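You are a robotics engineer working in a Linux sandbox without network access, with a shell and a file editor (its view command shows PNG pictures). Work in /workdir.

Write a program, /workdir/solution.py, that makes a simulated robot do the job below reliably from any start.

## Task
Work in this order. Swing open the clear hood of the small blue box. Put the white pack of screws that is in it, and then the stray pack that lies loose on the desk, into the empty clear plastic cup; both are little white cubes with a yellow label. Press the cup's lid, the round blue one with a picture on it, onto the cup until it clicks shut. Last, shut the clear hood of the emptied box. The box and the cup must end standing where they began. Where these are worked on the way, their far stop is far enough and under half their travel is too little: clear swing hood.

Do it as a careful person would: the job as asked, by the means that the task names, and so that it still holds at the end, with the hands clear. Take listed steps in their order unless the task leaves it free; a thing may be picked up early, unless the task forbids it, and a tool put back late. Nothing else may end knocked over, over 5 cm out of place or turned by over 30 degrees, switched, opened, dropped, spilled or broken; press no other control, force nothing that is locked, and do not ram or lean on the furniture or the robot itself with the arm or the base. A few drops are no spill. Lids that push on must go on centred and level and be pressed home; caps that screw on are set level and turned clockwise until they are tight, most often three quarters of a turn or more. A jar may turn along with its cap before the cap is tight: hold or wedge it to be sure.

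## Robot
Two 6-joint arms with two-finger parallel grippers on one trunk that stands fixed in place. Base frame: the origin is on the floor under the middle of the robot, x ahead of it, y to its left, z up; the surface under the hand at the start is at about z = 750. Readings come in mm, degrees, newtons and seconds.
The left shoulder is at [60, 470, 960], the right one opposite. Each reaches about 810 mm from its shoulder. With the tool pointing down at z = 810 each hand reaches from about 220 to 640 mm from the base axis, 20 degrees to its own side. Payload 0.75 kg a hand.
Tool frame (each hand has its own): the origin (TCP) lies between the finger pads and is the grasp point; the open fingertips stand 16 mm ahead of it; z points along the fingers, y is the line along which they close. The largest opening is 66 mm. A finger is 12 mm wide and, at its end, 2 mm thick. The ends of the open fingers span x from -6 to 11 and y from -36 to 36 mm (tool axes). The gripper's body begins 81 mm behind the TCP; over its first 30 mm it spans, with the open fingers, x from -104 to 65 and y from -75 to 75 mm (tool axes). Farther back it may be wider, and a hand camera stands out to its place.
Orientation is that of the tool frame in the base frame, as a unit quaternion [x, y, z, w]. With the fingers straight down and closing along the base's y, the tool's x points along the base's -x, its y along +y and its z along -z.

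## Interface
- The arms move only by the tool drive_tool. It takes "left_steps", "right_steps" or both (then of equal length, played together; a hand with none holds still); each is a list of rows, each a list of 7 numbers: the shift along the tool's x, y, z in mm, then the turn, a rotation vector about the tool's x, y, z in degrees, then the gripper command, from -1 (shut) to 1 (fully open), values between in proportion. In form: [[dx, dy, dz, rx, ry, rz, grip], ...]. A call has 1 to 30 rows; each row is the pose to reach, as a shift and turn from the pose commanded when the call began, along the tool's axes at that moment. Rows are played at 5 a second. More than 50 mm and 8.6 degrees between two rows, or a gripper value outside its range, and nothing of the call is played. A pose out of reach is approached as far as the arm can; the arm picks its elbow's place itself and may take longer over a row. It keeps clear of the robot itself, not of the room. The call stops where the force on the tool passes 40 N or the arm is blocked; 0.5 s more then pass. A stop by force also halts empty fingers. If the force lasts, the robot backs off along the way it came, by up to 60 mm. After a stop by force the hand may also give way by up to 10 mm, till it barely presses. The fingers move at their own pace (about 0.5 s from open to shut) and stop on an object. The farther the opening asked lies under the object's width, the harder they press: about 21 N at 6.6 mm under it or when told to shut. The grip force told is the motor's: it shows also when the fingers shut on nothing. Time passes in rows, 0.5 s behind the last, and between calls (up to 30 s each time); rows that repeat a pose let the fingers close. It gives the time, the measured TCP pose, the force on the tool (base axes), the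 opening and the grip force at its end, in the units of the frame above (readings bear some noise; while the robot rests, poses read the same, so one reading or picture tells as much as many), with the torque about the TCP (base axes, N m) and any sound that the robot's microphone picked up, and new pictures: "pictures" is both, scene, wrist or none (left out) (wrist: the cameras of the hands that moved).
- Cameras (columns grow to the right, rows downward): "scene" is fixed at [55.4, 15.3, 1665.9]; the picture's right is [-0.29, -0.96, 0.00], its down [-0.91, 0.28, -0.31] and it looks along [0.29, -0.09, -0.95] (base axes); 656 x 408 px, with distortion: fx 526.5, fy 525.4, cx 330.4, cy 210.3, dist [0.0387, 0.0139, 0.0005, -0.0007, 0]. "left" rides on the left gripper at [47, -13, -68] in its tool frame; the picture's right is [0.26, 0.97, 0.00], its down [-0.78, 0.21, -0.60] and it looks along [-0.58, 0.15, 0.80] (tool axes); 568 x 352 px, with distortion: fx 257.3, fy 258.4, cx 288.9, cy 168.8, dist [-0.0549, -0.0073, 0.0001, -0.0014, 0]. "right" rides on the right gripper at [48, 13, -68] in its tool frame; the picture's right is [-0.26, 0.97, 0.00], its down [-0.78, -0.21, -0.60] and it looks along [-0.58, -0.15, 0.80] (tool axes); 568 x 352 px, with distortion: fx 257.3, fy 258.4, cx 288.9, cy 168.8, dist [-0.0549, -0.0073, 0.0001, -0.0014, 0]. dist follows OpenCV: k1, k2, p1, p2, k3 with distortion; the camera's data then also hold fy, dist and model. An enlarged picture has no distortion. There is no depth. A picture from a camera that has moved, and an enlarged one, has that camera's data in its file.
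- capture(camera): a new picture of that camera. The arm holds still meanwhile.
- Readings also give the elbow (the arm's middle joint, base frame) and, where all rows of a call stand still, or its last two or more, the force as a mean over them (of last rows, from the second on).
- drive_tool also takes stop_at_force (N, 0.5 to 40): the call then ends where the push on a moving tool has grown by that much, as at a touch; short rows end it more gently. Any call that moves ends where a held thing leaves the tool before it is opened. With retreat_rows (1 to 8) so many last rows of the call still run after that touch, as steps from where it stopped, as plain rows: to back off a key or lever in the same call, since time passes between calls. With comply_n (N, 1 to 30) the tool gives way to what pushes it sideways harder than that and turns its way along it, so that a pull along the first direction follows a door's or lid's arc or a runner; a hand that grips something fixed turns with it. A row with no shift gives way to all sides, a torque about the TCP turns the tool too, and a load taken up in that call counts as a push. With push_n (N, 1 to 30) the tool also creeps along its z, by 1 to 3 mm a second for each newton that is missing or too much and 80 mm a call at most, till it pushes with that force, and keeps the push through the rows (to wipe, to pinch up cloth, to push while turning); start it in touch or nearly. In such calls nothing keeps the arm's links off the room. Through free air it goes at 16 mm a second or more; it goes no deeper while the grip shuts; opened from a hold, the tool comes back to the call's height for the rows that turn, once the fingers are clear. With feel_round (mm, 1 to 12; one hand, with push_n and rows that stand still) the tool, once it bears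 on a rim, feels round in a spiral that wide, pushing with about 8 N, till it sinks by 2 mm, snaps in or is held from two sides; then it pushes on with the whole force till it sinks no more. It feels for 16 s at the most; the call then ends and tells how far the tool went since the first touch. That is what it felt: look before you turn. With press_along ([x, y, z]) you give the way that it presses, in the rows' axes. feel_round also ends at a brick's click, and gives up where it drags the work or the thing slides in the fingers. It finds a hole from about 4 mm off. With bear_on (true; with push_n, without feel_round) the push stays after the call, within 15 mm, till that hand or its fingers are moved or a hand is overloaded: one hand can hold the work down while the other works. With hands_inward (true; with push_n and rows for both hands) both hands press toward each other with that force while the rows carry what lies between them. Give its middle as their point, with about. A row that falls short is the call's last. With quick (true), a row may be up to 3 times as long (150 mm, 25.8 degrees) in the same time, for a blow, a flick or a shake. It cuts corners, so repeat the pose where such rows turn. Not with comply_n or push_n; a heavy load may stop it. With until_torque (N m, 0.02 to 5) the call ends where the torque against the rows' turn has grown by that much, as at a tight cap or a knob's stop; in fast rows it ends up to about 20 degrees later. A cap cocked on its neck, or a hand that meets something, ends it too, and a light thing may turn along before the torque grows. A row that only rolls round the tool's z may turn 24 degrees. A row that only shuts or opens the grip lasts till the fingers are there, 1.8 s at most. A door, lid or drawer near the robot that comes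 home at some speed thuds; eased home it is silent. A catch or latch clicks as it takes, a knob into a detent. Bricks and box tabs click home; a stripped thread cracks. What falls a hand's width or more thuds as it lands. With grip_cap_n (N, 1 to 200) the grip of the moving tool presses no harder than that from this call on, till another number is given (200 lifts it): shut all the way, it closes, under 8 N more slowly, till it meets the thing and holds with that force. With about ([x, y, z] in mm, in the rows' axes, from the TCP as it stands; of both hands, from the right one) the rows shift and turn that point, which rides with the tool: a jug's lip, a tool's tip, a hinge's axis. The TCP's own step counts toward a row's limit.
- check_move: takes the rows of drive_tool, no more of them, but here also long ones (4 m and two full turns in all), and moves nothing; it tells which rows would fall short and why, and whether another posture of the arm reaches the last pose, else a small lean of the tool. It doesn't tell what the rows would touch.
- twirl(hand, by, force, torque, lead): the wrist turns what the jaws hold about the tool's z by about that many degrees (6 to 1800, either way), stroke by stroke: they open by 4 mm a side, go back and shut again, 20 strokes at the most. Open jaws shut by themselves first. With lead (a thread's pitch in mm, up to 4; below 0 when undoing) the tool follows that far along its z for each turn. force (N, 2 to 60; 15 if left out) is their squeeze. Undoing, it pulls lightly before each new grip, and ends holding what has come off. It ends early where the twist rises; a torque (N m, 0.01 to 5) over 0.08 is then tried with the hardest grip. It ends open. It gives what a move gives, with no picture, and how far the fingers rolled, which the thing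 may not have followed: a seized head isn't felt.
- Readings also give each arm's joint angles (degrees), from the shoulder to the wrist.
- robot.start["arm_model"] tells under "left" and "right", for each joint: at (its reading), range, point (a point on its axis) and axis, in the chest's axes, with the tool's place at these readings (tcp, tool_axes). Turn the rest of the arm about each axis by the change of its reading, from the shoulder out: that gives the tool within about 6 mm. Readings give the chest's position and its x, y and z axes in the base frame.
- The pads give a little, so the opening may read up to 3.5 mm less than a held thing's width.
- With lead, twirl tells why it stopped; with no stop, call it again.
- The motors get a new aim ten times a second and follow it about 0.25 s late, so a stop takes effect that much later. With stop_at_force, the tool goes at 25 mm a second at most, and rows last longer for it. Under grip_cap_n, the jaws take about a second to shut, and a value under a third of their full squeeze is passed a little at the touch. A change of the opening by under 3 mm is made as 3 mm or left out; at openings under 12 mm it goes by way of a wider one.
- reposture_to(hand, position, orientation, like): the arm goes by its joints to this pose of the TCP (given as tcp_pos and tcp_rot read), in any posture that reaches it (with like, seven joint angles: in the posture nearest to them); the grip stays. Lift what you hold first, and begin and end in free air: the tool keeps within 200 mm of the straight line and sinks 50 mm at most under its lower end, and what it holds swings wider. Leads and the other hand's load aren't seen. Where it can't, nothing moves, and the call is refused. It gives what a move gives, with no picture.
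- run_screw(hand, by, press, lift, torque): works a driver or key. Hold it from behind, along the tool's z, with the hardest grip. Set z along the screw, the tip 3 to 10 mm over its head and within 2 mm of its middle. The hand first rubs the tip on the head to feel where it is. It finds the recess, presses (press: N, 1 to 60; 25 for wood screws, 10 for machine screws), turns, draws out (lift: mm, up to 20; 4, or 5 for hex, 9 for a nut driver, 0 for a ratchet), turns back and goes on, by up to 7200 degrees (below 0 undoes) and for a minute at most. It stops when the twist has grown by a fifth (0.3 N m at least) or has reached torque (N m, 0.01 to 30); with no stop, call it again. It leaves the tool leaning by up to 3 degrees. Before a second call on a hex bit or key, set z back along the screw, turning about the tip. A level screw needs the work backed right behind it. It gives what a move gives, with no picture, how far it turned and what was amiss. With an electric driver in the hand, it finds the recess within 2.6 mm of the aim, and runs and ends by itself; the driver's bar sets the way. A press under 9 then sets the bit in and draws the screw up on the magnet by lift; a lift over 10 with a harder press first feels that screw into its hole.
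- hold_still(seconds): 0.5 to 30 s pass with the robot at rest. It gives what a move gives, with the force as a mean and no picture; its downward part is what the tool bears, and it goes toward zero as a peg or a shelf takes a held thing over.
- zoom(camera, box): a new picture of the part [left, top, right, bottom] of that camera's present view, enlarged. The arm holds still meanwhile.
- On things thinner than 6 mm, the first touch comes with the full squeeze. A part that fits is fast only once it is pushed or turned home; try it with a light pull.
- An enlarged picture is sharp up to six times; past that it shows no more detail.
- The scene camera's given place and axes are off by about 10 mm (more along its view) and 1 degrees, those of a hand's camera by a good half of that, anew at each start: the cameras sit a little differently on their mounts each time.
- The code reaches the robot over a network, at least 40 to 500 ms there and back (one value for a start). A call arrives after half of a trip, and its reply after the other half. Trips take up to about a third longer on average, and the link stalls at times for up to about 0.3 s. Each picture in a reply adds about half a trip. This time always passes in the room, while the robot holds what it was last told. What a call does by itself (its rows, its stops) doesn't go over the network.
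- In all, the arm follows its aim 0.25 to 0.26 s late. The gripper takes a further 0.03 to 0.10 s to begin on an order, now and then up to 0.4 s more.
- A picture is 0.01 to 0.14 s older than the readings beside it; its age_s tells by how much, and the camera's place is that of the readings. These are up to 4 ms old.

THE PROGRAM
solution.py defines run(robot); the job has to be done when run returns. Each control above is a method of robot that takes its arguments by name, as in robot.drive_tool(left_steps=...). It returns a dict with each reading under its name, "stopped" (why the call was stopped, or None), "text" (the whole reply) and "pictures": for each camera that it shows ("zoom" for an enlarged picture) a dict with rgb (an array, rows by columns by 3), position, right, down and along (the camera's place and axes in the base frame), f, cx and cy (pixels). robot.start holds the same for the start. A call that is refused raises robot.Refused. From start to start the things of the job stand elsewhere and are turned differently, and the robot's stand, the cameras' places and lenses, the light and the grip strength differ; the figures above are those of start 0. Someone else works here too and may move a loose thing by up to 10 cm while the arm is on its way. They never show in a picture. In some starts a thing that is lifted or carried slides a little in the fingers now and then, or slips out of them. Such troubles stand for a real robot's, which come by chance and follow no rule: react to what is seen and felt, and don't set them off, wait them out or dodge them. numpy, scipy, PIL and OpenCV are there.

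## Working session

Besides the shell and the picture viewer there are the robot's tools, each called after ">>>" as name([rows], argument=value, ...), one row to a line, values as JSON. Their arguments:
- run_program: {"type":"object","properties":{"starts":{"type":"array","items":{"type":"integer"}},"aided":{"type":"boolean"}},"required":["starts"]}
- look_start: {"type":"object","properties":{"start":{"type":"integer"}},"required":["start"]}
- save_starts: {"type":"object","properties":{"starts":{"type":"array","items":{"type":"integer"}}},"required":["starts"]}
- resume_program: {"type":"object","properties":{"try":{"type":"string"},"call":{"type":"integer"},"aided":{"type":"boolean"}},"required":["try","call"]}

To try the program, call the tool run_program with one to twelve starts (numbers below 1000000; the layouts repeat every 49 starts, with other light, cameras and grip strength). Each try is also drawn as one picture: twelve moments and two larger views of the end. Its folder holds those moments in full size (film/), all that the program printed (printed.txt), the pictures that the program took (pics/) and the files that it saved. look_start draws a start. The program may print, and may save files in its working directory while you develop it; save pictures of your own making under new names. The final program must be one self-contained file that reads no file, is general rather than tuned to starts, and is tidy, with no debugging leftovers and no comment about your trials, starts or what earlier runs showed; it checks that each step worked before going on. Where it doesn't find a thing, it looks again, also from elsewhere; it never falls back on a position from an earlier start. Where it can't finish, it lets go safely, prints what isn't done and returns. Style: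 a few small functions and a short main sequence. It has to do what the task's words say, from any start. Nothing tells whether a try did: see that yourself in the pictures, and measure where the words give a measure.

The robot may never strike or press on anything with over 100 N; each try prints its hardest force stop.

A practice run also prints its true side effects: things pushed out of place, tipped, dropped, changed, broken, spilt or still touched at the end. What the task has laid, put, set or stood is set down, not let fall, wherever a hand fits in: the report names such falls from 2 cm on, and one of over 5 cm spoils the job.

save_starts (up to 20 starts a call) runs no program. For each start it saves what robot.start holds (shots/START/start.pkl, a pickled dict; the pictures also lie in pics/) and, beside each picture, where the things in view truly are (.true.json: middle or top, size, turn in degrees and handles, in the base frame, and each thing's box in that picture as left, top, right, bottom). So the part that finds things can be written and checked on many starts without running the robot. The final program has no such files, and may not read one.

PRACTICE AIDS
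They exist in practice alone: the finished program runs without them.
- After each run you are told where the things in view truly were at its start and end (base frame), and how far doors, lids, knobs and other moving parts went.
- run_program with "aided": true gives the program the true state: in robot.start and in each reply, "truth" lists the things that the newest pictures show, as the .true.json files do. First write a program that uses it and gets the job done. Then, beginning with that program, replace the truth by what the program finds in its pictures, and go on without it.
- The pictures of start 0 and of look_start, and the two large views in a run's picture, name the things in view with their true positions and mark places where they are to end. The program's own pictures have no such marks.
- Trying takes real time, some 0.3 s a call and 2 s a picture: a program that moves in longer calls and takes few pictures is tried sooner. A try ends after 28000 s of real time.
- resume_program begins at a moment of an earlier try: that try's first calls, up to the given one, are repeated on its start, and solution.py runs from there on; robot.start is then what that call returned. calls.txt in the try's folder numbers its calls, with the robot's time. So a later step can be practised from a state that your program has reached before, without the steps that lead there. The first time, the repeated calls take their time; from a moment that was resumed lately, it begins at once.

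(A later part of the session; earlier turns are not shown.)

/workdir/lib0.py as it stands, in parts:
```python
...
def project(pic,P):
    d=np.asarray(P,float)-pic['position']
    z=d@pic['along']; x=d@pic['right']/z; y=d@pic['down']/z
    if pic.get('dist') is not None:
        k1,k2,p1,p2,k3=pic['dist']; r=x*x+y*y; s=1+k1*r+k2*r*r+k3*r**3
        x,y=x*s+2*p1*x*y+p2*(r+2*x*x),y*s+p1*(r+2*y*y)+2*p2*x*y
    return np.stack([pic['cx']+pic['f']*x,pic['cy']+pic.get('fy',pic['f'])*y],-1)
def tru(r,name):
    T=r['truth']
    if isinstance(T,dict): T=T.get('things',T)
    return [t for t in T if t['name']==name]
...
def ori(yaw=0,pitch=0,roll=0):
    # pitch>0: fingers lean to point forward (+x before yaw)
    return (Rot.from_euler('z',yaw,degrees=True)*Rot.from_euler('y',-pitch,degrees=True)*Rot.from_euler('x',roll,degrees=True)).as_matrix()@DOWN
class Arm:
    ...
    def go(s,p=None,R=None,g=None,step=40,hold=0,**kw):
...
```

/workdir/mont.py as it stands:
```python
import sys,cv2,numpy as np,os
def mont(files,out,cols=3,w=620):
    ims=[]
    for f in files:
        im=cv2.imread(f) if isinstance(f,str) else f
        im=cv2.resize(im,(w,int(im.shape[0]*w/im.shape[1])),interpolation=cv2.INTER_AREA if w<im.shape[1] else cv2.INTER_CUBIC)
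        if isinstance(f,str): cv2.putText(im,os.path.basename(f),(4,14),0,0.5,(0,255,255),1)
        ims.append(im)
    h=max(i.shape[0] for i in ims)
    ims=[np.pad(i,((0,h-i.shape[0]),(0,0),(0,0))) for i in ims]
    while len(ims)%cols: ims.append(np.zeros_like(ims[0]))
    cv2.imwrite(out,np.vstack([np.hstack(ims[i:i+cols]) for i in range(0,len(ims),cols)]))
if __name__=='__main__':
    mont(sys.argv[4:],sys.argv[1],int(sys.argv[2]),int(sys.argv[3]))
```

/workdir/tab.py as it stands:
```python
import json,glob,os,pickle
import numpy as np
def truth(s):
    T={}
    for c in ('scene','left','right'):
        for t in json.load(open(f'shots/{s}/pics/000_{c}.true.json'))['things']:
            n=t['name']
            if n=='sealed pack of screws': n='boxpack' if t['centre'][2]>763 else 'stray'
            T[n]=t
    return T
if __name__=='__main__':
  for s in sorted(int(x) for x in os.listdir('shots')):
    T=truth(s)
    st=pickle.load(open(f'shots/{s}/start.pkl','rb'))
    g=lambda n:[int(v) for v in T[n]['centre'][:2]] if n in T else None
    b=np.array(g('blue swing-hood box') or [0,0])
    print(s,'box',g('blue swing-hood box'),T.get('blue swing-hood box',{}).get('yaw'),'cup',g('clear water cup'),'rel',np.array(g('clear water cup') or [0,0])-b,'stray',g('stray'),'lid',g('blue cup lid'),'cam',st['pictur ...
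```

View /workdir/v/a.jpg

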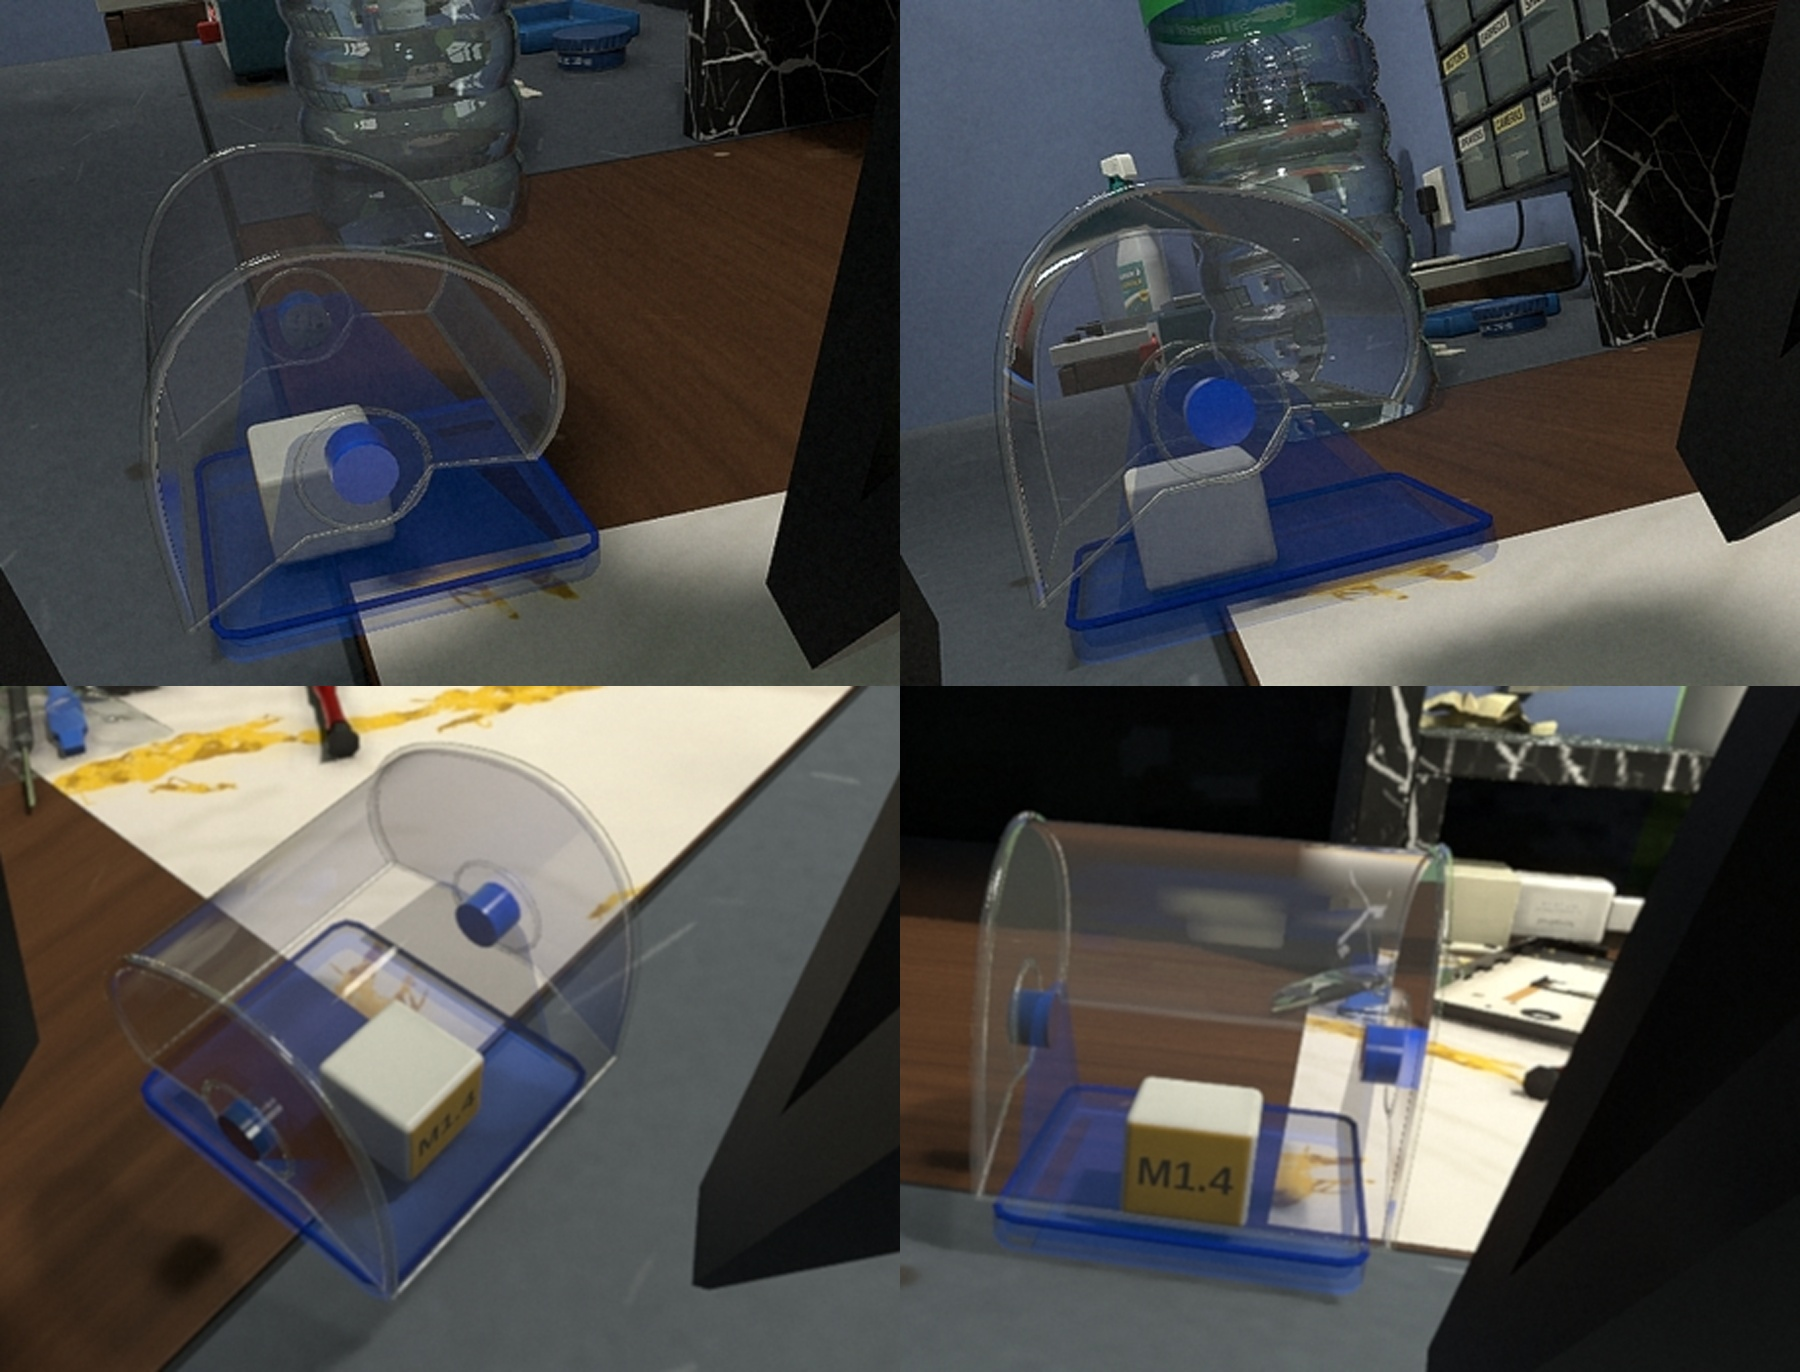

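View /workdir/runs/004_start23/film.png

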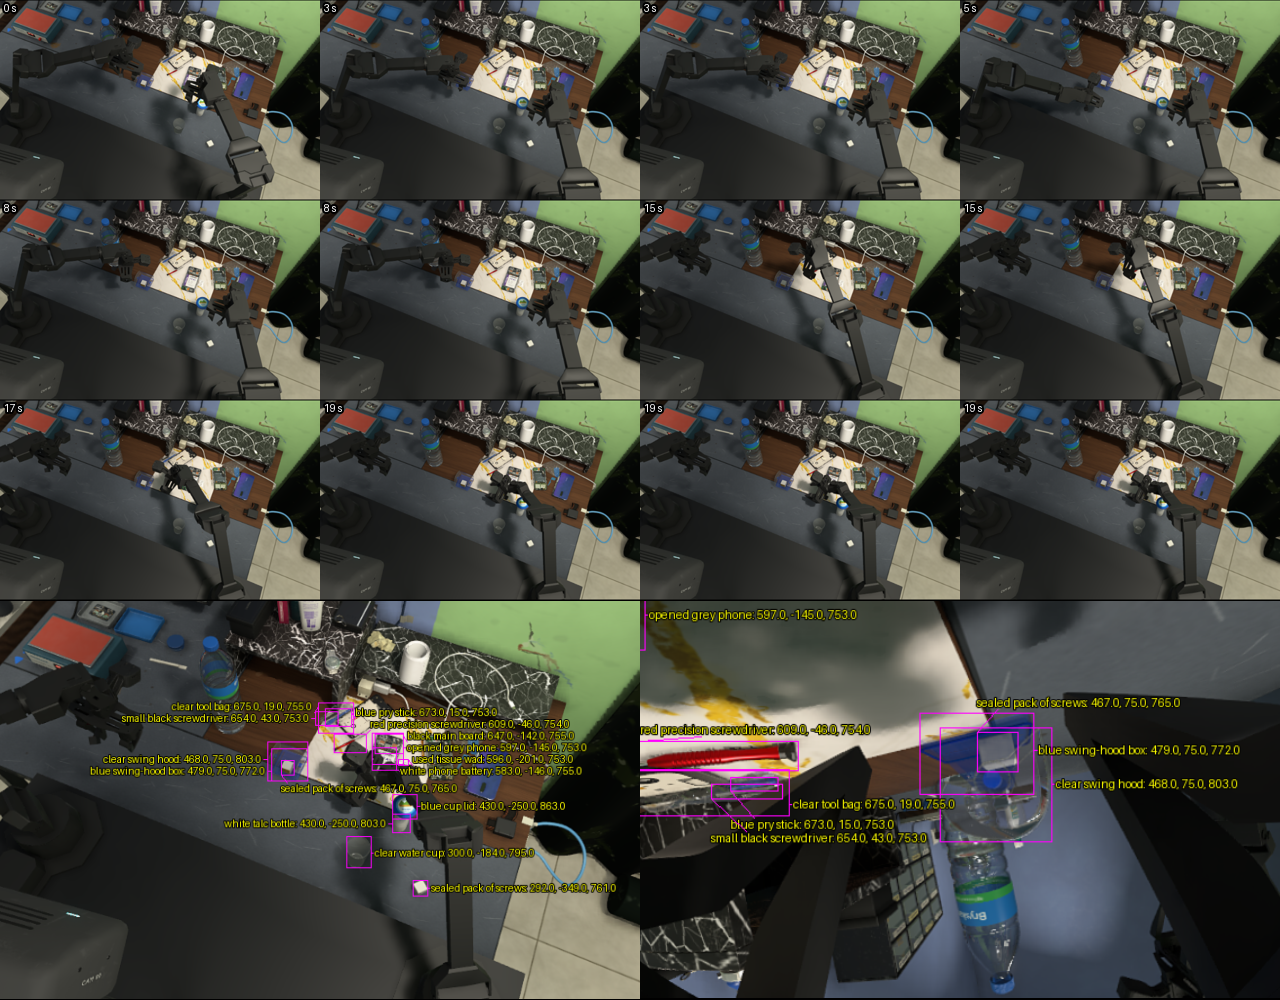

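```bash
cd /workdir; cat > util.py <<'E'
import json,cv2,numpy as np
from scipy.spatial.transform import Rotation as Rot
def load(f):
    f=f.replace('.png','')
    p=json.load(open(f+'.json'))
    for k in ('position','right','down','along','dist'):
        if k in p: p[k]=np.array(p[k],float)
    p['rgb']=cv2.imread(f+'.png')[:,:,::-1].copy()
    return p
def moved(p,x):
    q=dict(p); R=Rot.from_rotvec(x[3:6],degrees=True).as_matrix()
    q['position']=p['position']+x[:3]
    for k in ('right','down','along'): q[k]=R@p[k]
    return q
E
python3 - <<'E'
from util import *; from lib0 import project
from scipy.optimize import least_squares
P='runs/004_start23/pics/'
outs=[]
for f,off,pts in [('018_zoom',900,[((472,38.5,788),(1221,411)),((454.5,62.5,754),(1147,592)),((479.5,62.5,754),(1278,567)),((454.5,62.5,775.5),(1126,473)),((479.5,62.5,775.5),(1260,455)),((440,42,758),(1068,630)),((518,42,758),(1497,522)),((440,108,758),(1078,552)),((518,108,758),(1410,474))]),
   ('016_zoom',0,[((472,38.5,788),(366,474)),((454.5,62.5,754),(277,566)),((479.5,62.5,754),(396,542)),((454.5,87.5,775.5),(247,425)),((479.5,87.5,775.5),(362,403)),((440,42,758),(215,637)),((518,42,758),(605,540)),((440,108,758),(197,459)),((472,108,788),(305,318))])]:
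    p=load(P+f); H,W=p['rgb'].shape[:2]
    X=np.array([a for a,b in pts],float); u=np.array([b for a,b in pts],float)
    u=(u-[off,0]+.5)*460/900-.5+[100,0]; u=[W-1,H-1]-u
    r=least_squares(lambda x:np.r_[(project(moved(p,x),X)-u).ravel()/2,x[:3]/8,x[3:]/4],np.zeros(6))
    print(r.x.round(1),(2*r.fun[:-6]).round(1))
    q=moved(p,r.x)
    xs,zs=np.meshgrid(np.arange(420,530,.125),np.arange(845,745,-.125))
    m=project(q,np.stack([xs,xs*0+38.5,zs],-1)).astype(np.float32)
    im=cv2.remap(q['rgb'][:,:,::-1],m[...,0],m[...,1],cv2.INTER_CUBIC); im=cv2.convertScaleAbs(im,alpha=1.6)
    for x in range(-50,60,10):
        cv2.line(im,((x+52)*8,0),((x+52)*8,800),(0,160,0),1); cv2.putText(im,str(x),((x+52)*8,12),0,.45,(0,255,255))
    for z in range(-40,60,10):
        cv2.line(im,(0,(57-z)*8),(880,(57-z)*8),(0,160,0),1); cv2.putText(im,str(z),(0,(57-z)*8),0,.45,(0,255,255))
    outs.append(im)
cv2.imwrite('v/a.jpg',np.hstack(outs))
E
```

```text
[ 5.2  4.5  3.7  1.1 -0.8 -0.5] [ 0.9  0.8 -1.9 -2.1 -1.   0.4 -1.2 -6.   0.6 -1.1  2.2  4.3 -2.   0.9
  0.2  2.8  2.1 -0. ]
[ 1.   8.3  6.5 -0.7  0.4 -0.4] [ 1.   0.6 -2.  -1.7 -0.7 -0.3 -0.7  0.5  0.4  1.   0.2  1.6  0.2 -0.7
  1.5 -0.3  0.2 -0.7]
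```

View /workdir/v/a.jpg

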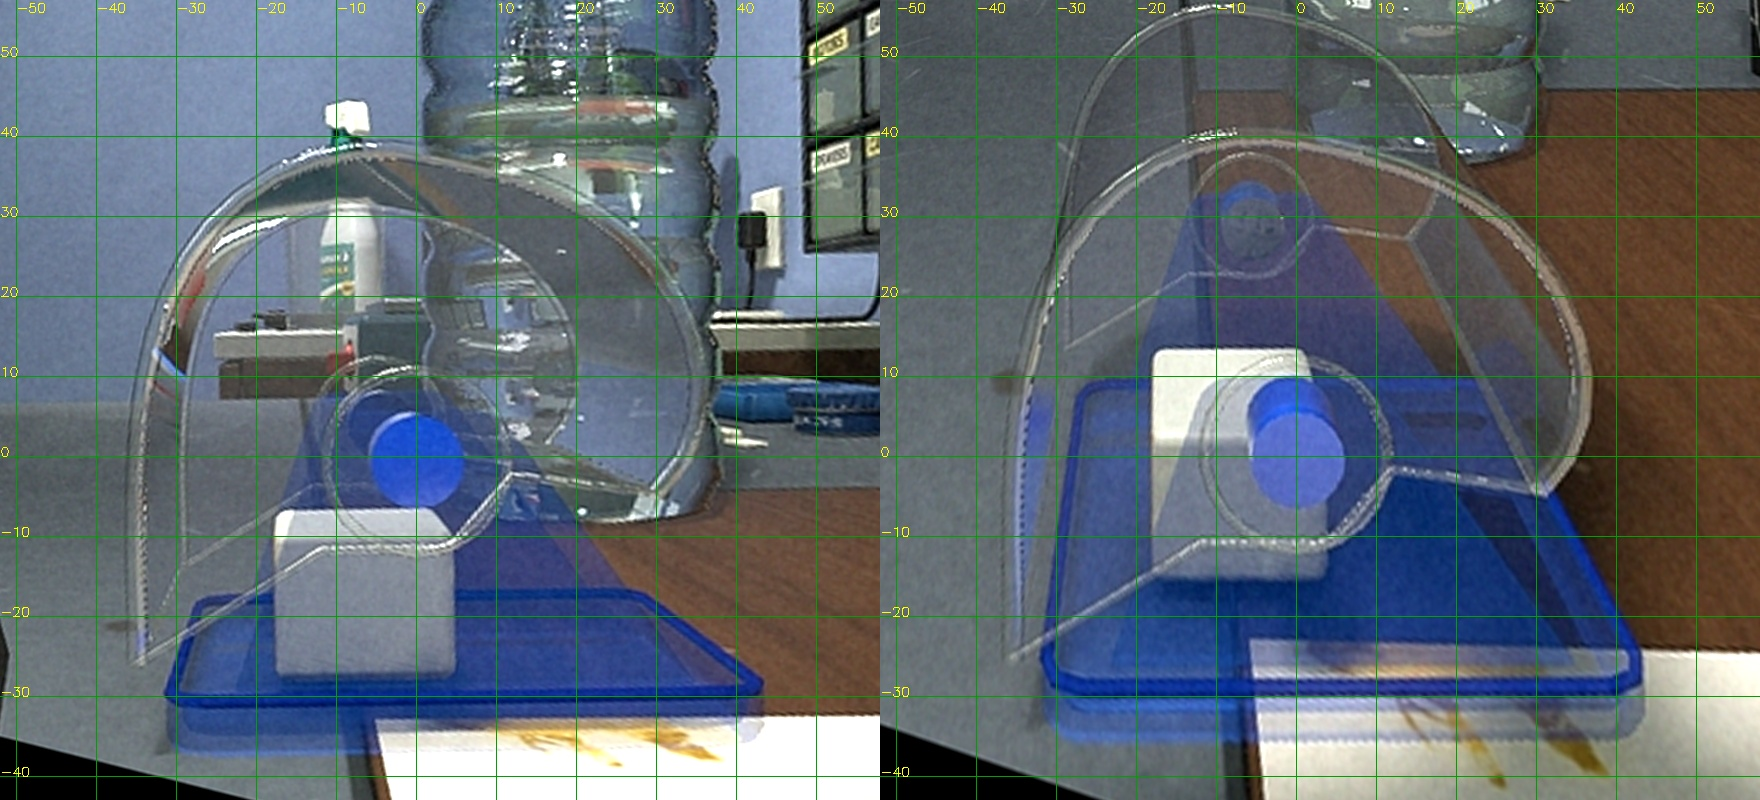

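```bash
cd /workdir
cat lib0.py > solution.py; cat >> solution.py <<'E'
def run(robot):
    st=robot.start
    B=np.array(tru(st,'blue swing-hood box')[0]['centre'])
    L=Arm(robot,'left');R=Arm(robot,'right')
    rng=np.random.default_rng(1); log=[]
    def rec(A):
        log.append((A.side,A.p.copy(),A.R.copy(),{k:v for k,v in A.r.items() if k not in('pictures','truth')}))
    for A,O,home,park in((L,R,np.array([380,100,950.]),[250,-350,1030]),(R,L,np.array([400,-130,950.]),[230,350,1030])):
        O.go(park)
        A.go(home); rec(A)
        for g in (1,0.3,-0.3,-1):
            A.go(g=g,hold=2,pictures='both'); rec(A)
        for i in range(12):
            A.go(home+rng.uniform(-50,50,3),ori(rng.uniform(-20,20),rng.uniform(0,20)),g=1,pictures='wrist'); rec(A)
        A.go(hold=5); rec(A)
        for ax in range(3):
            for sg in (1,-1):
                for k in range(7):
                    A.go(A.p+np.eye(3)[ax]*sg*3); rec(A)
    pickle.dump((st['arm_model'],log),open('log.pkl','wb'))
E
```

```text
(no output)
```

>>> run_program(starts=[23,16], aided=true)

```text
start 23: the program ran to its end; ended at 125 s after 122 calls; force stops 0; side effects: none; picture: runs/005_start23/film.png
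truly, at the start (base frame, mm): clear swing hood middle [468.0, 75.0, 803.0], turned to -0.0 degrees (shut 0.0, open 72.0); sealed pack of screws middle [467.0, 75.0, 765.0], turned -90.0 degrees; clear water cup middle [300.0, -184.0, 795.0], turned 178.0 degrees; sealed pack of screws middle [292.0, -349.0, 761.0], turned 48.0 degrees; blue cup lid middle [430.0, -250.0, 863.0], turned -90.0 degrees; white talc bottle middle [430.0, -250.0, 803.0], turned -90.0 degrees; blue bottle cap middle [538.0, 279.0, 1061.0], turned -50.0 degrees; blue swing-hood box middle [479.0, 75.0, 772.0], turned -90.0 degrees; large water bottle middle [538.0, 279.0, 907.0], turned -50.0 degrees; loudspeaker module middle [534.0, -168.0, 755.0], turned -87.0 degrees; used tissue wad middle [596.0, -201.0, 753.0]; white phone battery middle [583.0, -146.0, 755.0], turned -87.0 degrees; red precision screwdriver middle [609.0, -46.0, 754.0], turned -131.0 degrees; opened grey phone middle [597.0, -145.0, 753.0], turned -87.0 degrees; short side strap middle [522.0, -459.0, 757.0]; green main board middle [616.0, -300.0, 755.0], turned 112.0 degrees
truly, at the end (base frame, mm): clear swing hood middle [468.0, 75.0, 803.0], turned to -0.0 degrees (shut 0.0, open 72.0); sealed pack of screws middle [467.0, 75.0, 765.0], turned -90.0 degrees; clear water cup middle [300.0, -184.0, 795.0], turned 178.0 degrees; sealed pack of screws middle [292.0, -349.0, 761.0], turned 48.0 degrees; blue cup lid middle [430.0, -250.0, 863.0], turned -90.0 degrees; white talc bottle middle [430.0, -250.0, 803.0], turned -90.0 degrees; loudspeaker module middle [534.0, -168.0, 755.0], turned -87.0 degrees; white phone battery middle [583.0, -146.0, 755.0], turned -87.0 degrees; opened grey phone middle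 [597.0, -145.0, 753.0], turned -87.0 degrees; used tissue wad middle [596.0, -201.0, 753.0]; blue swing-hood box middle [479.0, 75.0, 772.0], turned -90.0 degrees; red precision screwdriver middle [609.0, -46.0, 754.0], turned -131.0 degrees; blue bottle cap middle [538.0, 279.0, 1061.0], turned -50.0 degrees; black main board middle [647.0, -142.0, 755.0], turned -87.0 degrees; large water bottle middle [538.0, 279.0, 907.0], turned -50.0 degrees; green main board middle [616.0, -300.0, 755.0], turned 112.0 degrees
truly, parts that move: clear swing hood turns from 0 (shut) to 72 (open) degrees: -0 at the start, -0 to -0 on the way, -0 at the end; watch bracelet end turns from 0 (shut) to 100 (open) degrees: -0 at the start, -0 to -0 on the way, -0 at the end
942.1] err [ -0.4   1.7 -10.4] [-1.3  0.7 -0. ] F [11.6, 15.0, 0.7] w 65.5 J [50.8, 18.0, 0.0, 91.0, -7.2, 66.1, 46.7] None
right cmd [ 362.9 -139.4  942.1] err [  0.1   0.4 -10.8] [-1.3  0.8 -0. ] F [12.3, 15.4, 0.4] w 65.5 J [50.5, 17.6, 0.0, 91.7, -7.2, 65.8, 46.4] None
right cmd [ 362.9 -142.4  942.1] err [ -0.5   0.8 -10.4] [-1.3  0.8 -0. ] F [12.1, 15.4, 1.1] w 65.5 J [50.3, 17.2, 0.0, 92.2, -7.2, 65.6, 46.2] None
right cmd [ 362.9 -142.4  945.1] err [ -0.5   0.6 -12.3] [-1.3  0.7 -0. ] F [6.0, 9.4, -4.7] w 65.5 J [50.3, 17.0, 0.0, 92.3, -7.2, 65.7, 46.2] None
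right cmd [ 362.9 -142.4  948.1] err [ -1.4  -1.  -14.6] [-1.6  1.   0.1] F [-0.2, 0.9, -8.5] w 65.5 J [50.2, 16.9, 0.0, 92.3, -7.2, 66.3, 46.0] None
right cmd [ 362.9 -142.4  951.1] err [ -1.6  -1.6 -15.9] [-1.7  1.   0.1] F [-1.0, -0.1, -8.6] w 65.5 J [50.2, 16.7, 0.0, 92.2, -7.1, 66.6, 46.0] None
right cmd [ 362.9 -142.4  954.1] err [ -1.9  -2.2 -15.3] [-1.7  1.   0.1] F [-1.6, -0.5, -9.7] w 65.5 J [50.2, 16.5, 0.0, 91.9, -7.1, 67.2, 45.9] None
right cmd [ 362.9 -142.4  957.1] err [ -1.6  -2.  -15.2] [-1.7  1.   0.1] F [-0.6, 0.6, -9.4] w 65.5 J [50.1, 16.3, 0.0, 91.5, -7.1, 67.7, 45.7] None
right cmd [ 362.9 -142.4  960.1] err [ -1.4  -2.1 -15.3] [-1.7  1.   0.1] F [-0.4, 0.1, -9.3] w 65.5 J [50.1, 16.2, 0.0, 91.1, -7.1, 68.3, 45.7] None
right cmd [ 362.9 -142.4  963.1] err [ -0.9  -1.9 -15. ] [-1.8  1.  -0.1] F [-0.3, -0.5, -9.0] w 65.5 J [50.1, 16.1, 0.0, 90.6, -7.0, 68.9, 45.7] None
right cmd [ 362.9 -142.4  960.1] err [ -0.7  -1.7 -11.2] [-1.7  1.  -0.1] F [3.0, 4.2, -4.2] w 65.5 J [50.1, 16.0, 0.0, 90.5, -7.0, 69.0, 45.6] None
right cmd [ 362.9 -142.4  957.1] err [ 0.8  0.2 -8. ] [-1.1  0.6 -0. ] F [8.9, 12.7, 0.6] w 65.5 J [50.1, 16.0, 0.0, 90.5, -7.0, 68.3, 45.6] None
right cmd [ 362.9 -142.4  954.1] err [ 0.6 -0.  -6.6] [-1.   0.6  0.1] F [10.9, 13.3, 3.1] w 65.5 J [50.1, 16.0, 0.0, 90.9, -7.0, 67.8, 45.6] None
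right cmd [ 362.9 -142.4  951.1] err [ 0.8  0.3 -4.4] [-0.9  0.3  0.1] F [7.4, 12.1, 2.8] w 65.5 J [50.1, 16.0, 0.0, 91.1, -7.0, 67.4, 45.6] None
right cmd [ 362.9 -142.4  948.1] err [ 0.7  0.3 -3.6] [-0.7  0.2  0.1] F [8.6, 11.6, 4.0] w 65.5 J [50.1, 16.0, 0.0, 91.5, -7.0, 66.8, 45.7] None
right cmd [ 362.9 -142.4  945.1] err [ 0.8  0.8 -1.9] [-0.5  0.   0.1] F [7.7, 9.3, 3.8] w 65.5 J [50.1, 15.9, 0.0, 91.8, -7.0, 66.2, 45.7] None
right cmd [ 362.9 -142.4  942.1] err [ 0.5  0.5 -0.9] [-0.4  0.1  0.3] F [6.7, 8.2, 3.3] w 65.5 J [50.1, 15.9, 0.0, 92.3, -7.0, 65.7, 45.8] None

start 16: the program ran to its end; ended at 126 s after 122 calls; force stops 0; side effects: none; picture: runs/005_start16/film.png
truly, at the start (base frame, mm): clear swing hood middle [468.0, 75.0, 803.0], turned to -0.0 degrees (shut 0.0, open 72.0); sealed pack of screws middle [467.0, 75.0, 765.0], turned -90.0 degrees; clear water cup middle [403.0, -97.0, 795.0], turned 44.0 degrees; sealed pack of screws middle [323.0, -70.0, 761.0], turned 29.0 degrees; blue cup lid middle [430.0, -250.0, 863.0], turned -90.0 degrees; blue bottle cap middle [538.0, 279.0, 1061.0], turned -50.0 degrees; white talc bottle middle [430.0, -250.0, 803.0], turned -90.0 degrees; large water bottle middle [538.0, 279.0, 907.0], turned -50.0 degrees; blue swing-hood box middle [479.0, 75.0, 772.0], turned -90.0 degrees; loudspeaker module middle [534.0, -168.0, 755.0], turned -87.0 degrees
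truly, at the end (base frame, mm): clear swing hood middle [468.0, 75.0, 803.0], turned to -0.0 degrees (shut 0.0, open 72.0); sealed pack of screws middle [467.0, 75.0, 765.0], turned -90.0 degrees; clear water cup middle [403.0, -97.0, 795.0], turned 44.0 degrees; sealed pack of screws middle [323.0, -70.0, 761.0], turned 29.0 degrees; blue cup lid middle [430.0, -250.0, 863.0], turned -90.0 degrees; white talc bottle middle [430.0, -250.0, 803.0], turned -90.0 degrees; loudspeaker module middle [534.0, -168.0, 755.0], turned -87.0 degrees; white phone battery middle [583.0, -146.0, 755.0], turned -87.0 degrees; opened grey phone middle [597.0, -145.0, 753.0], turned -87.0 degrees; blue swing-hood box middle [479.0, 75.0, 772.0], turned -90.0 degrees; used tissue wad middle [596.0, -201.0, 753.0]; red precision screwdriver middle [609.0, -46.0, 754.0], turned -131.0 degrees; black main board middle [647.0, -142.0, 755.0], turned -87.0 degrees; large water bottle middle [538.0, 279.0, 907.0], turned -50.0 degrees; green main board middle [616.0, -300.0, 755.0], turned 112.0 degrees; orange precision screwdriver middle [650.0, -240.0, 754.0], turned 108.0 degrees
truly, parts that move: clear swing hood turns from 0 (shut) to 72 (open) degrees: -0 at the start, -0 to -0 on the way, -0 at the end; watch bracelet end turns from 0 (shut) to 100 (open) degrees: -0 at the start, -0 to -0 on the way, -0 at the end
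 None
right cmd [ 362.9 -136.4  942.1] err [-1.3  1.4 -9.1] [-0.9  1.  -0.1] F [9.6, 14.2, -0.5] w 65.8 J [50.7, 17.8, 0.0, 91.0, -6.7, 66.2, 46.5] None
right cmd [ 362.9 -139.4  942.1] err [  0.   2. -10.] [-1.   1.  -0.1] F [10.7, 14.0, 0.0] w 65.8 J [50.4, 17.6, 0.0, 91.4, -6.7, 66.0, 46.2] None
right cmd [ 362.9 -142.4  942.1] err [-0.4  1.8 -9. ] [-0.9  1.   0. ] F [10.7, 14.1, 0.6] w 65.8 J [50.2, 17.1, 0.0, 92.0, -6.7, 65.8, 46.0] None
right cmd [ 362.9 -142.4  945.1] err [ -0.1   1.5 -10. ] [-0.8  0.8  0. ] F [9.8, 12.3, -1.4] w 65.8 J [50.1, 16.8, 0.0, 92.0, -6.7, 65.8, 45.9] None
right cmd [ 362.9 -142.4  948.1] err [ -0.9   0.6 -12.3] [-1.  1. -0.] F [4.4, 5.2, -5.9] w 65.8 J [50.1, 16.7, 0.0, 92.0, -6.7, 66.2, 45.9] None
right cmd [ 362.9 -142.4  951.1] err [ -1.9  -0.7 -13.7] [-1.3  1.1 -0. ] F [0.7, 1.7, -8.0] w 65.8 J [50.1, 16.6, 0.0, 92.0, -6.7, 66.7, 45.8] None
right cmd [ 362.9 -142.4  954.1] err [ -1.8  -1.  -14. ] [-1.3  1.2 -0.1] F [0.7, 0.9, -7.8] w 65.8 J [50.1, 16.3, 0.0, 91.8, -6.7, 67.2, 45.8] None
right cmd [ 362.9 -142.4  957.1] err [ -1.9  -1.2 -13. ] [-1.3  1.2 -0.1] F [1.3, 0.9, -8.6] w 65.8 J [50.1, 16.0, 0.0, 91.4, -6.6, 67.8, 45.8] None
right cmd [ 362.9 -142.4  960.1] err [ -2.3  -1.6 -13.7] [-1.3  1.2 -0.1] F [1.9, 1.8, -8.2] w 65.8 J [50.1, 15.9, 0.0, 91.2, -6.6, 68.2, 45.7] None
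right cmd [ 362.9 -142.4  963.1] err [ -2.   -1.1 -13.5] [-1.3  1.1 -0. ] F [0.4, 1.3, -8.3] w 65.8 J [50.1, 15.8, 0.0, 90.7, -6.6, 68.8, 45.5] None
right cmd [ 362.9 -142.4  960.1] err [ -1.9  -1.  -10.1] [-1.3  1.1 -0. ] F [1.4, 5.1, -3.7] w 65.8 J [50.1, 15.8, 0.0, 90.6, -6.6, 68.8, 45.5] None
right cmd [ 362.9 -142.4  957.1] err [-0.6  0.6 -6.8] [-0.7  0.8  0. ] F [9.7, 11.6, 0.4] w 65.8 J [50.1, 15.7, 0.0, 90.7, -6.6, 68.2, 45.5] None
right cmd [ 362.9 -142.4  954.1] err [-0.7  0.8 -5.6] [-0.6  0.7  0.1] F [8.4, 11.6, 2.3] w 65.8 J [50.1, 15.7, 0.0, 91.1, -6.6, 67.6, 45.5] None
right cmd [ 362.9 -142.4  951.1] err [-0.7  0.9 -4.6] [-0.5  0.6  0.2] F [8.5, 9.1, 2.1] w 65.8 J [50.1, 15.7, 0.0, 91.5, -6.6, 67.0, 45.5] None
right cmd [ 362.9 -142.4  948.1] err [-0.9  0.7 -3.1] [-0.2  0.5  0.1] F [6.8, 8.3, 1.9] w 65.8 J [50.1, 15.7, 0.0, 91.8, -6.6, 66.6, 45.6] None
right cmd [ 362.9 -142.4  945.1] err [-0.2  1.3 -0.6] [0.  0.3 0.1] F [4.7, 5.7, 3.5] w 65.8 J [50.1, 15.7, 0.0, 91.9, -6.6, 66.0, 45.7] None
right cmd [ 362.9 -142.4  942.1] err [0.5 2.2 2. ] [0.3 0.1 0.1] F [3.8, 5.1, 4.6] w 65.8 J [50.1, 15.7, 0.0, 92.1, -6.6, 65.6, 45.7] None
```

```bash
cd /workdir; cat > kin.py <<'E'
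import numpy as np
from scipy.spatial.transform import Rotation as Rot
J6=[0,1,3,4,5,6]
def fk(m,q):
    R=np.eye(3);t=np.array([0,0,960.]);ax=[];pt=[]
    for j,a in zip(J6,q):
        w=np.array(m['axis'][j]);w=w/np.linalg.norm(w);p=np.array(m['point'][j])
        ax.append(R@w);pt.append(R@p+t)
        Q=Rot.from_rotvec(w*(a-m['at'][j]),degrees=True).as_matrix()
        t=t+R@(p-Q@p);R=R@Q
    p=R@m['tcp']+t
    J=np.array([np.r_[np.radians(np.cross(w,p-c)),w] for w,c in zip(ax,pt)]).T
    return p,R@np.array(m['tool_axes']).T,J
E
python3 - <<'E'
import pickle,numpy as np
from kin import *
np.set_printoptions(precision=2,suppress=True,linewidth=200)
M,log=pickle.load(open('runs/005_start23/log.pkl','rb'))
prev=None
for i,(s,p,R,r) in enumerate(log):
    if s!='right': continue
    q=np.array(r[s+'_joint angles'])[J6]
    a,A,J=fk(M[s],q); b=np.array(r[s+'_tcp_pos']);B=Rot.from_quat(r[s+'_tcp_rot']).as_matrix()
    e=np.linalg.solve(J,np.r_[p-b,Rot.from_matrix(R@B.T).as_rotvec(degrees=True)])
    tau=np.degrees(J[:3].T)@r[s+'_contact_force']/1000+J[3:].T@r[s+'_moment']
    if prev is not None and (i<92 or i>105): print(i,'fk',(a-b).round(1),'dq',(q-prev).round(1),'cmd-q',e.round(1),'tau',tau.round(1))
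    prev=q
print([(r['right_width'],r['right_gripper_force']) for s,p,R,r in log[60:66]])
E
ls runs/005_start23/pics | head -30 | tr '\n' ' '; python3 mont.py v/a.jpg 4 480 runs/005_start23/pics/06[4-7]_right.png runs/005_start16/pics/06[4-7]_right.png runs/005_start16/pics/00[3-6]_left.png
```

```text
61 fk [-0.1  0.6 -0.2] dq [ 0.1  0.4 -0.7  0.   0.2  0. ] cmd-q [ 0.1  0.1  0.7  0.1 -0.7 -0. ] tau [-0.2  1.7  5.8  0.   3.7  0. ]
62 fk [-0.1  0.3 -0.3] dq [ 0.1  0.   0.  -0.3  0.   0.2] cmd-q [ 0.1  0.1  0.6  0.2 -0.5 -0.1] tau [-0.2  0.4  2.7  0.   2.1 -0. ]
63 fk [-0.2  0.4 -0.6] dq [ 0.   0.1 -0.1  0.2  0.2  0. ] cmd-q [ 0.   0.   0.8  0.2 -0.8 -0.2] tau [-0.   2.2  6.  -0.1  3.6  0. ]
64 fk [0.1 0.3 0. ] dq [ 0.   0.  -0.1  0.   0.   0. ] cmd-q [-0.  -0.   0.9  0.2 -0.8 -0.3] tau [-0.3  0.8  3.5 -0.2  2.6  0. ]
65 fk [-0.2  0.3 -0. ] dq [  2.2 -17.   26.4 -11.7 -20.9  -1.6] cmd-q [ 0.1 -1.8  1.4 -0.2 -1.  -0. ] tau [-0.2 -0.  -4.9 -0.4 -3.1 -0. ]
66 fk [-0.3  0.1  0.2] dq [ 2.1 -0.2  0.4 -1.7 -2.8  0. ] cmd-q [ 0.2 -0.2 -0.3 -0.2 -0.5  0. ] tau [-0.7  2.2  4.6  0.4  2.5  0.1]
67 fk [ 0.  -0.2 -0.2] dq [  2.9   5.1 -14.3   2.9  16.2  13.9] cmd-q [-0.   0.7 -0.8  0.5  0.5  0.2] tau [-1.2  1.4  5.7 -0.1  3.4  0. ]
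68 fk [-0.5  0.5 -0.3] dq [  3.7  -0.6   3.5  -2.8  -7.2 -10. ] cmd-q [ 0.  -1.7  0.6  0.4 -0.6 -0.5] tau [ 0.5 -0.4 -5.7 -0.3 -3.7  0.1]
69 fk [ 0.   0.4 -0.3] dq [-8.2  3.5 -5.  -1.5  4.2 15.2] cmd-q [-0.3  0.7 -0.4 -0.2 -0.1  0.3] tau [-0.6  1.8  6.2  0.7  3.6  0. ]
70 fk [-0.2  0.1 -0.1] dq [ 6.   6.6 -0.1  8.3 -1.5 -1.4] cmd-q [ 0.1  0.7 -0.1  0.9 -0.4 -0.4] tau [-0.4 -0.7  0.8 -0.2  1.2 -0. ]
71 fk [-0.2  0.4  0.4] dq [-10.9   0.   -2.4   1.5   4.4   2.4] cmd-q [-0.2 -0.6 -0.4  0.3 -0.1  0.1] tau [ 0.4  2.1  3.   0.2  1.3 -0.1]
72 fk [-0.3  0.1 -0.4] dq [ 4.4 -9.  10.7 -7.4 -7.4 -6.7] cmd-q [ 0.  -1.7  0.8 -0.  -0.6 -0.5] tau [ 0.7 -0.4 -5.5 -0.2 -3.5  0.1]
73 fk [0.2 0.  0.5] dq [  0.2   2.2  -9.7   0.6   2.7 -10.9] cmd-q [ 0.1  0.7 -0.7  0.4  0.  -0.6] tau [-1.5  1.7  5.6 -0.   3.3  0. ]
74 fk [-0.2  0.1  0.3] dq [  0.2   5.5   2.1   8.9  -1.  -16.9] cmd-q [ 0.1  0.5  0.7  0.5 -0.3 -0.4] tau [-0.7 -2.7 -2.5 -0.4 -0.4 -0. ]
75 fk [-0.3 -0.2 -0.7] dq [ -0.3  -8.9  17.   -6.8 -12.1  12.1] cmd-q [-0.2 -1.8  0.8 -0.3 -0.5  0.4] tau [ 1.1 -0.1 -5.1  0.2 -3.2  0. ]
76 fk [ 0.  -0.1 -0.2] dq [ 2.7  0.8 -7.4  2.4  8.9  4.7] cmd-q [ 0.   1.  -1.1  0.6  0.5  0.1] tau [-0.5  1.2  5.1 -0.   2.9 -0.1]
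77 fk [-0.1 -0.1 -0.6] dq [ 0.1  0.3 -0.6  0.2  0.6  0.4] cmd-q [-0.1  0.8 -0.6  0.4  0.  -0.4] tau [-0.3  0.9  4.7  0.1  2.7 -0. ]
78 fk [-0.1  0.2 -0.3] dq [-0.1  0.4 -0.5  0.   0.1 -0.4] cmd-q [-0.3  0.8 -0.7  0.4  0.1 -0.4] tau [-0.2  1.6  5.9  0.2  3.2  0. ]
79 fk [ 0.1  0.1 -0.2] dq [-0.3  0.3 -0.6  0.1  0.2 -0.3] cmd-q [-0.3  0.8 -0.6  0.4  0.  -0.4] tau [ 0.4  1.6  6.   0.4  3.3 -0. ]
80 fk [-0.2  0.2  0.1] dq [-0.2  0.3 -0.4  0.   0.1 -0.3] cmd-q [-0.4  0.8 -0.8  0.4  0.2 -0.3] tau [-0.   1.4  5.8  0.2  3.3 -0. ]
81 fk [-0.2  0.1 -0.4] dq [-0.3  0.5 -0.6  0.1  0.1 -0.3] cmd-q [-0.4  0.7 -0.6  0.3  0.  -0.3] tau [ 0.2  1.7  5.7  0.3  3.1 -0. ]
82 fk [ 0.   0.3 -0.2] dq [-0.4  0.4 -0.6  0.   0.1 -0.4] cmd-q [-0.3  0.7 -0.7  0.4  0.2 -0.4] tau [ 0.1  1.3  5.6  0.3  3.2 -0. ]
83 fk [0.  0.2 0.1] dq [-0.3  0.4 -0.7  0.1  0.2 -0.3] cmd-q [-0.3  0.6 -0.5  0.4  0.1 -0.4] tau [ 0.1  1.6  5.5  0.3  3.1 -0. ]
84 fk [ 0.3  0.2 -0.4] dq [-0.4  0.4 -0.5  0.   0.1 -0.4] cmd-q [-0.2  0.6 -0.6  0.4  0.2 -0.3] tau [ 0.1  1.8  5.9  0.3  3.2 -0. ]
85 fk [ 0.  -0.2 -0.5] dq [0.  0.  0.  0.  0.1 0. ] cmd-q [ 0.1  0.3  0.   0.4 -0.   0.1] tau [-0.3 -0.3  0.7 -0.1  0.5 -0. ]
86 fk [-0.   0.   0.1] dq [0.3 0.  0.1 0.  0.  0.4] cmd-q [ 0.2 -0.2  0.5  0.2 -0.2  0.1] tau [-0.3 -1.6 -3.6 -0.3 -1.8 -0. ]
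87 fk [ 0.4 -0.1 -0.1] dq [ 0.3  0.   0.5  0.  -0.1  0.3] cmd-q [ 0.  -0.5  0.5  0.3 -0.3 -0.1] tau [-0.3 -1.5 -4.1 -0.3 -2.  -0. ]
88 fk [ 0.1 -0.  -0.2] dq [ 0.2  0.   0.6  0.  -0.2  0.3] cmd-q [ 0.2 -0.9  0.6  0.2 -0.3  0.1] tau [-0.3 -1.1 -4.1 -0.3 -2.2 -0. ]
89 fk [ 0.1  0.1 -0.4] dq [ 0.4  0.   0.5  0.  -0.1  0.3] cmd-q [ 0.1 -1.2  0.6  0.1 -0.4  0.1] tau [-0.1 -1.  -4.8 -0.2 -2.8 -0. ]
90 fk [-0.5  0.3  0.1] dq [ 0.3 -0.1  0.7  0.  -0.2  0.3] cmd-q [ 0.2 -1.6  0.4  0.1 -0.2  0.1] tau [-0.4 -0.3 -5.5 -0.4 -3.5  0. ]
91 fk [-0.1  0.3  0.2] dq [ 0.3 -0.2  0.3 -0.1  0.   0.4] cmd-q [ 0.2 -1.7  0.5  0.  -0.3  0.2] tau [-0.6 -0.3 -5.7 -0.4 -3.7  0.1]
106 fk [-0.1  0.2 -0.2] dq [ 0.  -0.2  0.1  0.   0.1  0. ] cmd-q [-0.2 -1.6  0.   0.4  0.2 -0.4] tau [ 0.9  1.5 -2.2  0.2 -2.5  0. ]
107 fk [ 0.1 -0.4 -0.2] dq [-0.1 -0.1  0.   0.   0.6 -0.2] cmd-q [-0.2 -1.7 -0.2  0.3  0.1 -0.2] tau [ 0.4  3.4  2.   0.2 -0.3 -0. ]
108 fk [-0.1  0.   0. ] dq [ 0.  -0.2 -0.1  0.1  0.3  0. ] cmd-q [-0.2 -1.8 -0.5  0.4  0.2 -0.3] tau [ 0.3  3.5  2.5  0.3 -0.1 -0. ]
109 fk [-0.1  0.2 -0.6] dq [ 0.  -0.2 -0.3  0.   0.6 -0.1] cmd-q [-0.2 -1.6 -0.6  0.4  0.2 -0.3] tau [ 0.4  4.   3.   0.3  0.1 -0. ]
110 fk [ 0.5 -0.3 -0.2] dq [-0.1 -0.2 -0.4  0.   0.5 -0.2] cmd-q [-0.2 -1.6 -0.5  0.4  0.2 -0.3] tau [ 0.4  3.8  2.4  0.3 -0.3 -0. ]
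111 fk [ 0.3 -0.3 -0.4] dq [ 0.  -0.1 -0.4  0.   0.6  0. ] cmd-q [-0.1 -1.6 -0.6  0.4  0.2 -0.2] tau [ 0.2  3.8  2.5  0.1 -0.2 -0. ]
112 fk [-0.1  0.  -0.5] dq [ 0.  -0.1 -0.5  0.1  0.6  0. ] cmd-q [-0.1 -1.7 -0.4  0.5 -0.  -0.3] tau [-0.   3.6  2.5  0.1 -0.1  0. ]
113 fk [-0.1 -0.1  0. ] dq [ 0.  -0.1 -0.1  0.   0.1 -0.1] cmd-q [-0.1 -1.5  0.1  0.4 -0.6 -0.2] tau [ 0.2  2.2  0.2  0.1 -0.6  0. ]
114 fk [-0.2 -0.   0. ] dq [ 0.   0.   0.   0.  -0.7  0. ] cmd-q [-0.1 -1.3  0.4  0.3 -0.3 -0.1] tau [ 0.9 -0.1 -4.2  0.1 -2.8  0. ]
115 fk [-0.2  0.  -0.4] dq [ 0.   0.   0.4  0.  -0.5  0. ] cmd-q [-0.  -1.1  0.4  0.2 -0.4  0.1] tau [ 0.4 -1.3 -5.5 -0.2 -3.1 -0. ]
116 fk [-0.2  0.1 -0.5] dq [ 0.   0.   0.2  0.  -0.4  0. ] cmd-q [-0.1 -0.9  0.5  0.3 -0.5  0. ] tau [ 1.2 -1.  -4.5  0.2 -2.5 -0. ]
117 fk [-0.1  0.2 -0.2] dq [ 0.   0.   0.4  0.  -0.6  0.1] cmd-q [-0.1 -0.7  0.4  0.2 -0.3  0. ] tau [ 0.7 -1.6 -5.  -0.  -2.6 -0. ]
118 fk [0.1 0.2 0.4] dq [ 0.  -0.1  0.3  0.  -0.6  0. ] cmd-q [-0.1 -0.6  0.5  0.3 -0.3 -0.1] tau [ 0.3 -1.6 -4.3 -0.1 -2.2 -0. ]
119 fk [-0.2 -0.  -0.1] dq [ 0.   0.   0.5  0.  -0.5  0.1] cmd-q [-0.1 -0.4  0.5  0.2 -0.4  0.2] tau [ 0.3 -1.3 -3.7 -0.1 -1.8 -0. ]
[(66.0, 0.0), (66.0, 0.0), (42.9, 0.1), (22.9, 0.1), (0.0, 22.2), (65.5, 0.1)]
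000_left.json 000_left.png 000_right.json 000_right.png 000_scene.json 000_scene.png 003_left.json 003_left.png 003_scene.json 003_scene.png 004_left.json 004_left.png 004_scene.json 004_scene.png 005_left.json 005_left.png 005_scene.json 005_scene.png 006_left.json 006_left.png 006_scene.json 006_scene.png 007_left.json 007_left.png 008_left.json 008_left.png 009_left.json 009_left.png 010_left.json 010_left.png [ WARN:0@0.016] global loadsave.cpp:275 findDecoder imread_('runs/005_start23/pics/06[4-7]_right.png'): can't open/read file: check file path/integrity
Traceback (most recent call last):
  File "/workdir/mont.py", line 14, in <module>
    mont(sys.argv[4:],sys.argv[1],int(sys.argv[2]),int(sys.argv[3]))
    ~~~~^^^^^^^^^^^^^^^^^^^^^^^^^^^^^^^^^^^^^^^^^^^^^^^^^^^^^^^^^^^^
  File "/workdir/mont.py", line 6, in mont
    im=cv2.resize(im,(w,int(im.shape[0]*w/im.shape[1])),interpolation=cv2.INTER_AREA if w<im.shape[1] else cv2.INTER_CUBIC)
                            ^^^^^^^^
AttributeError: 'NoneType' object has no attribute 'shape'
```

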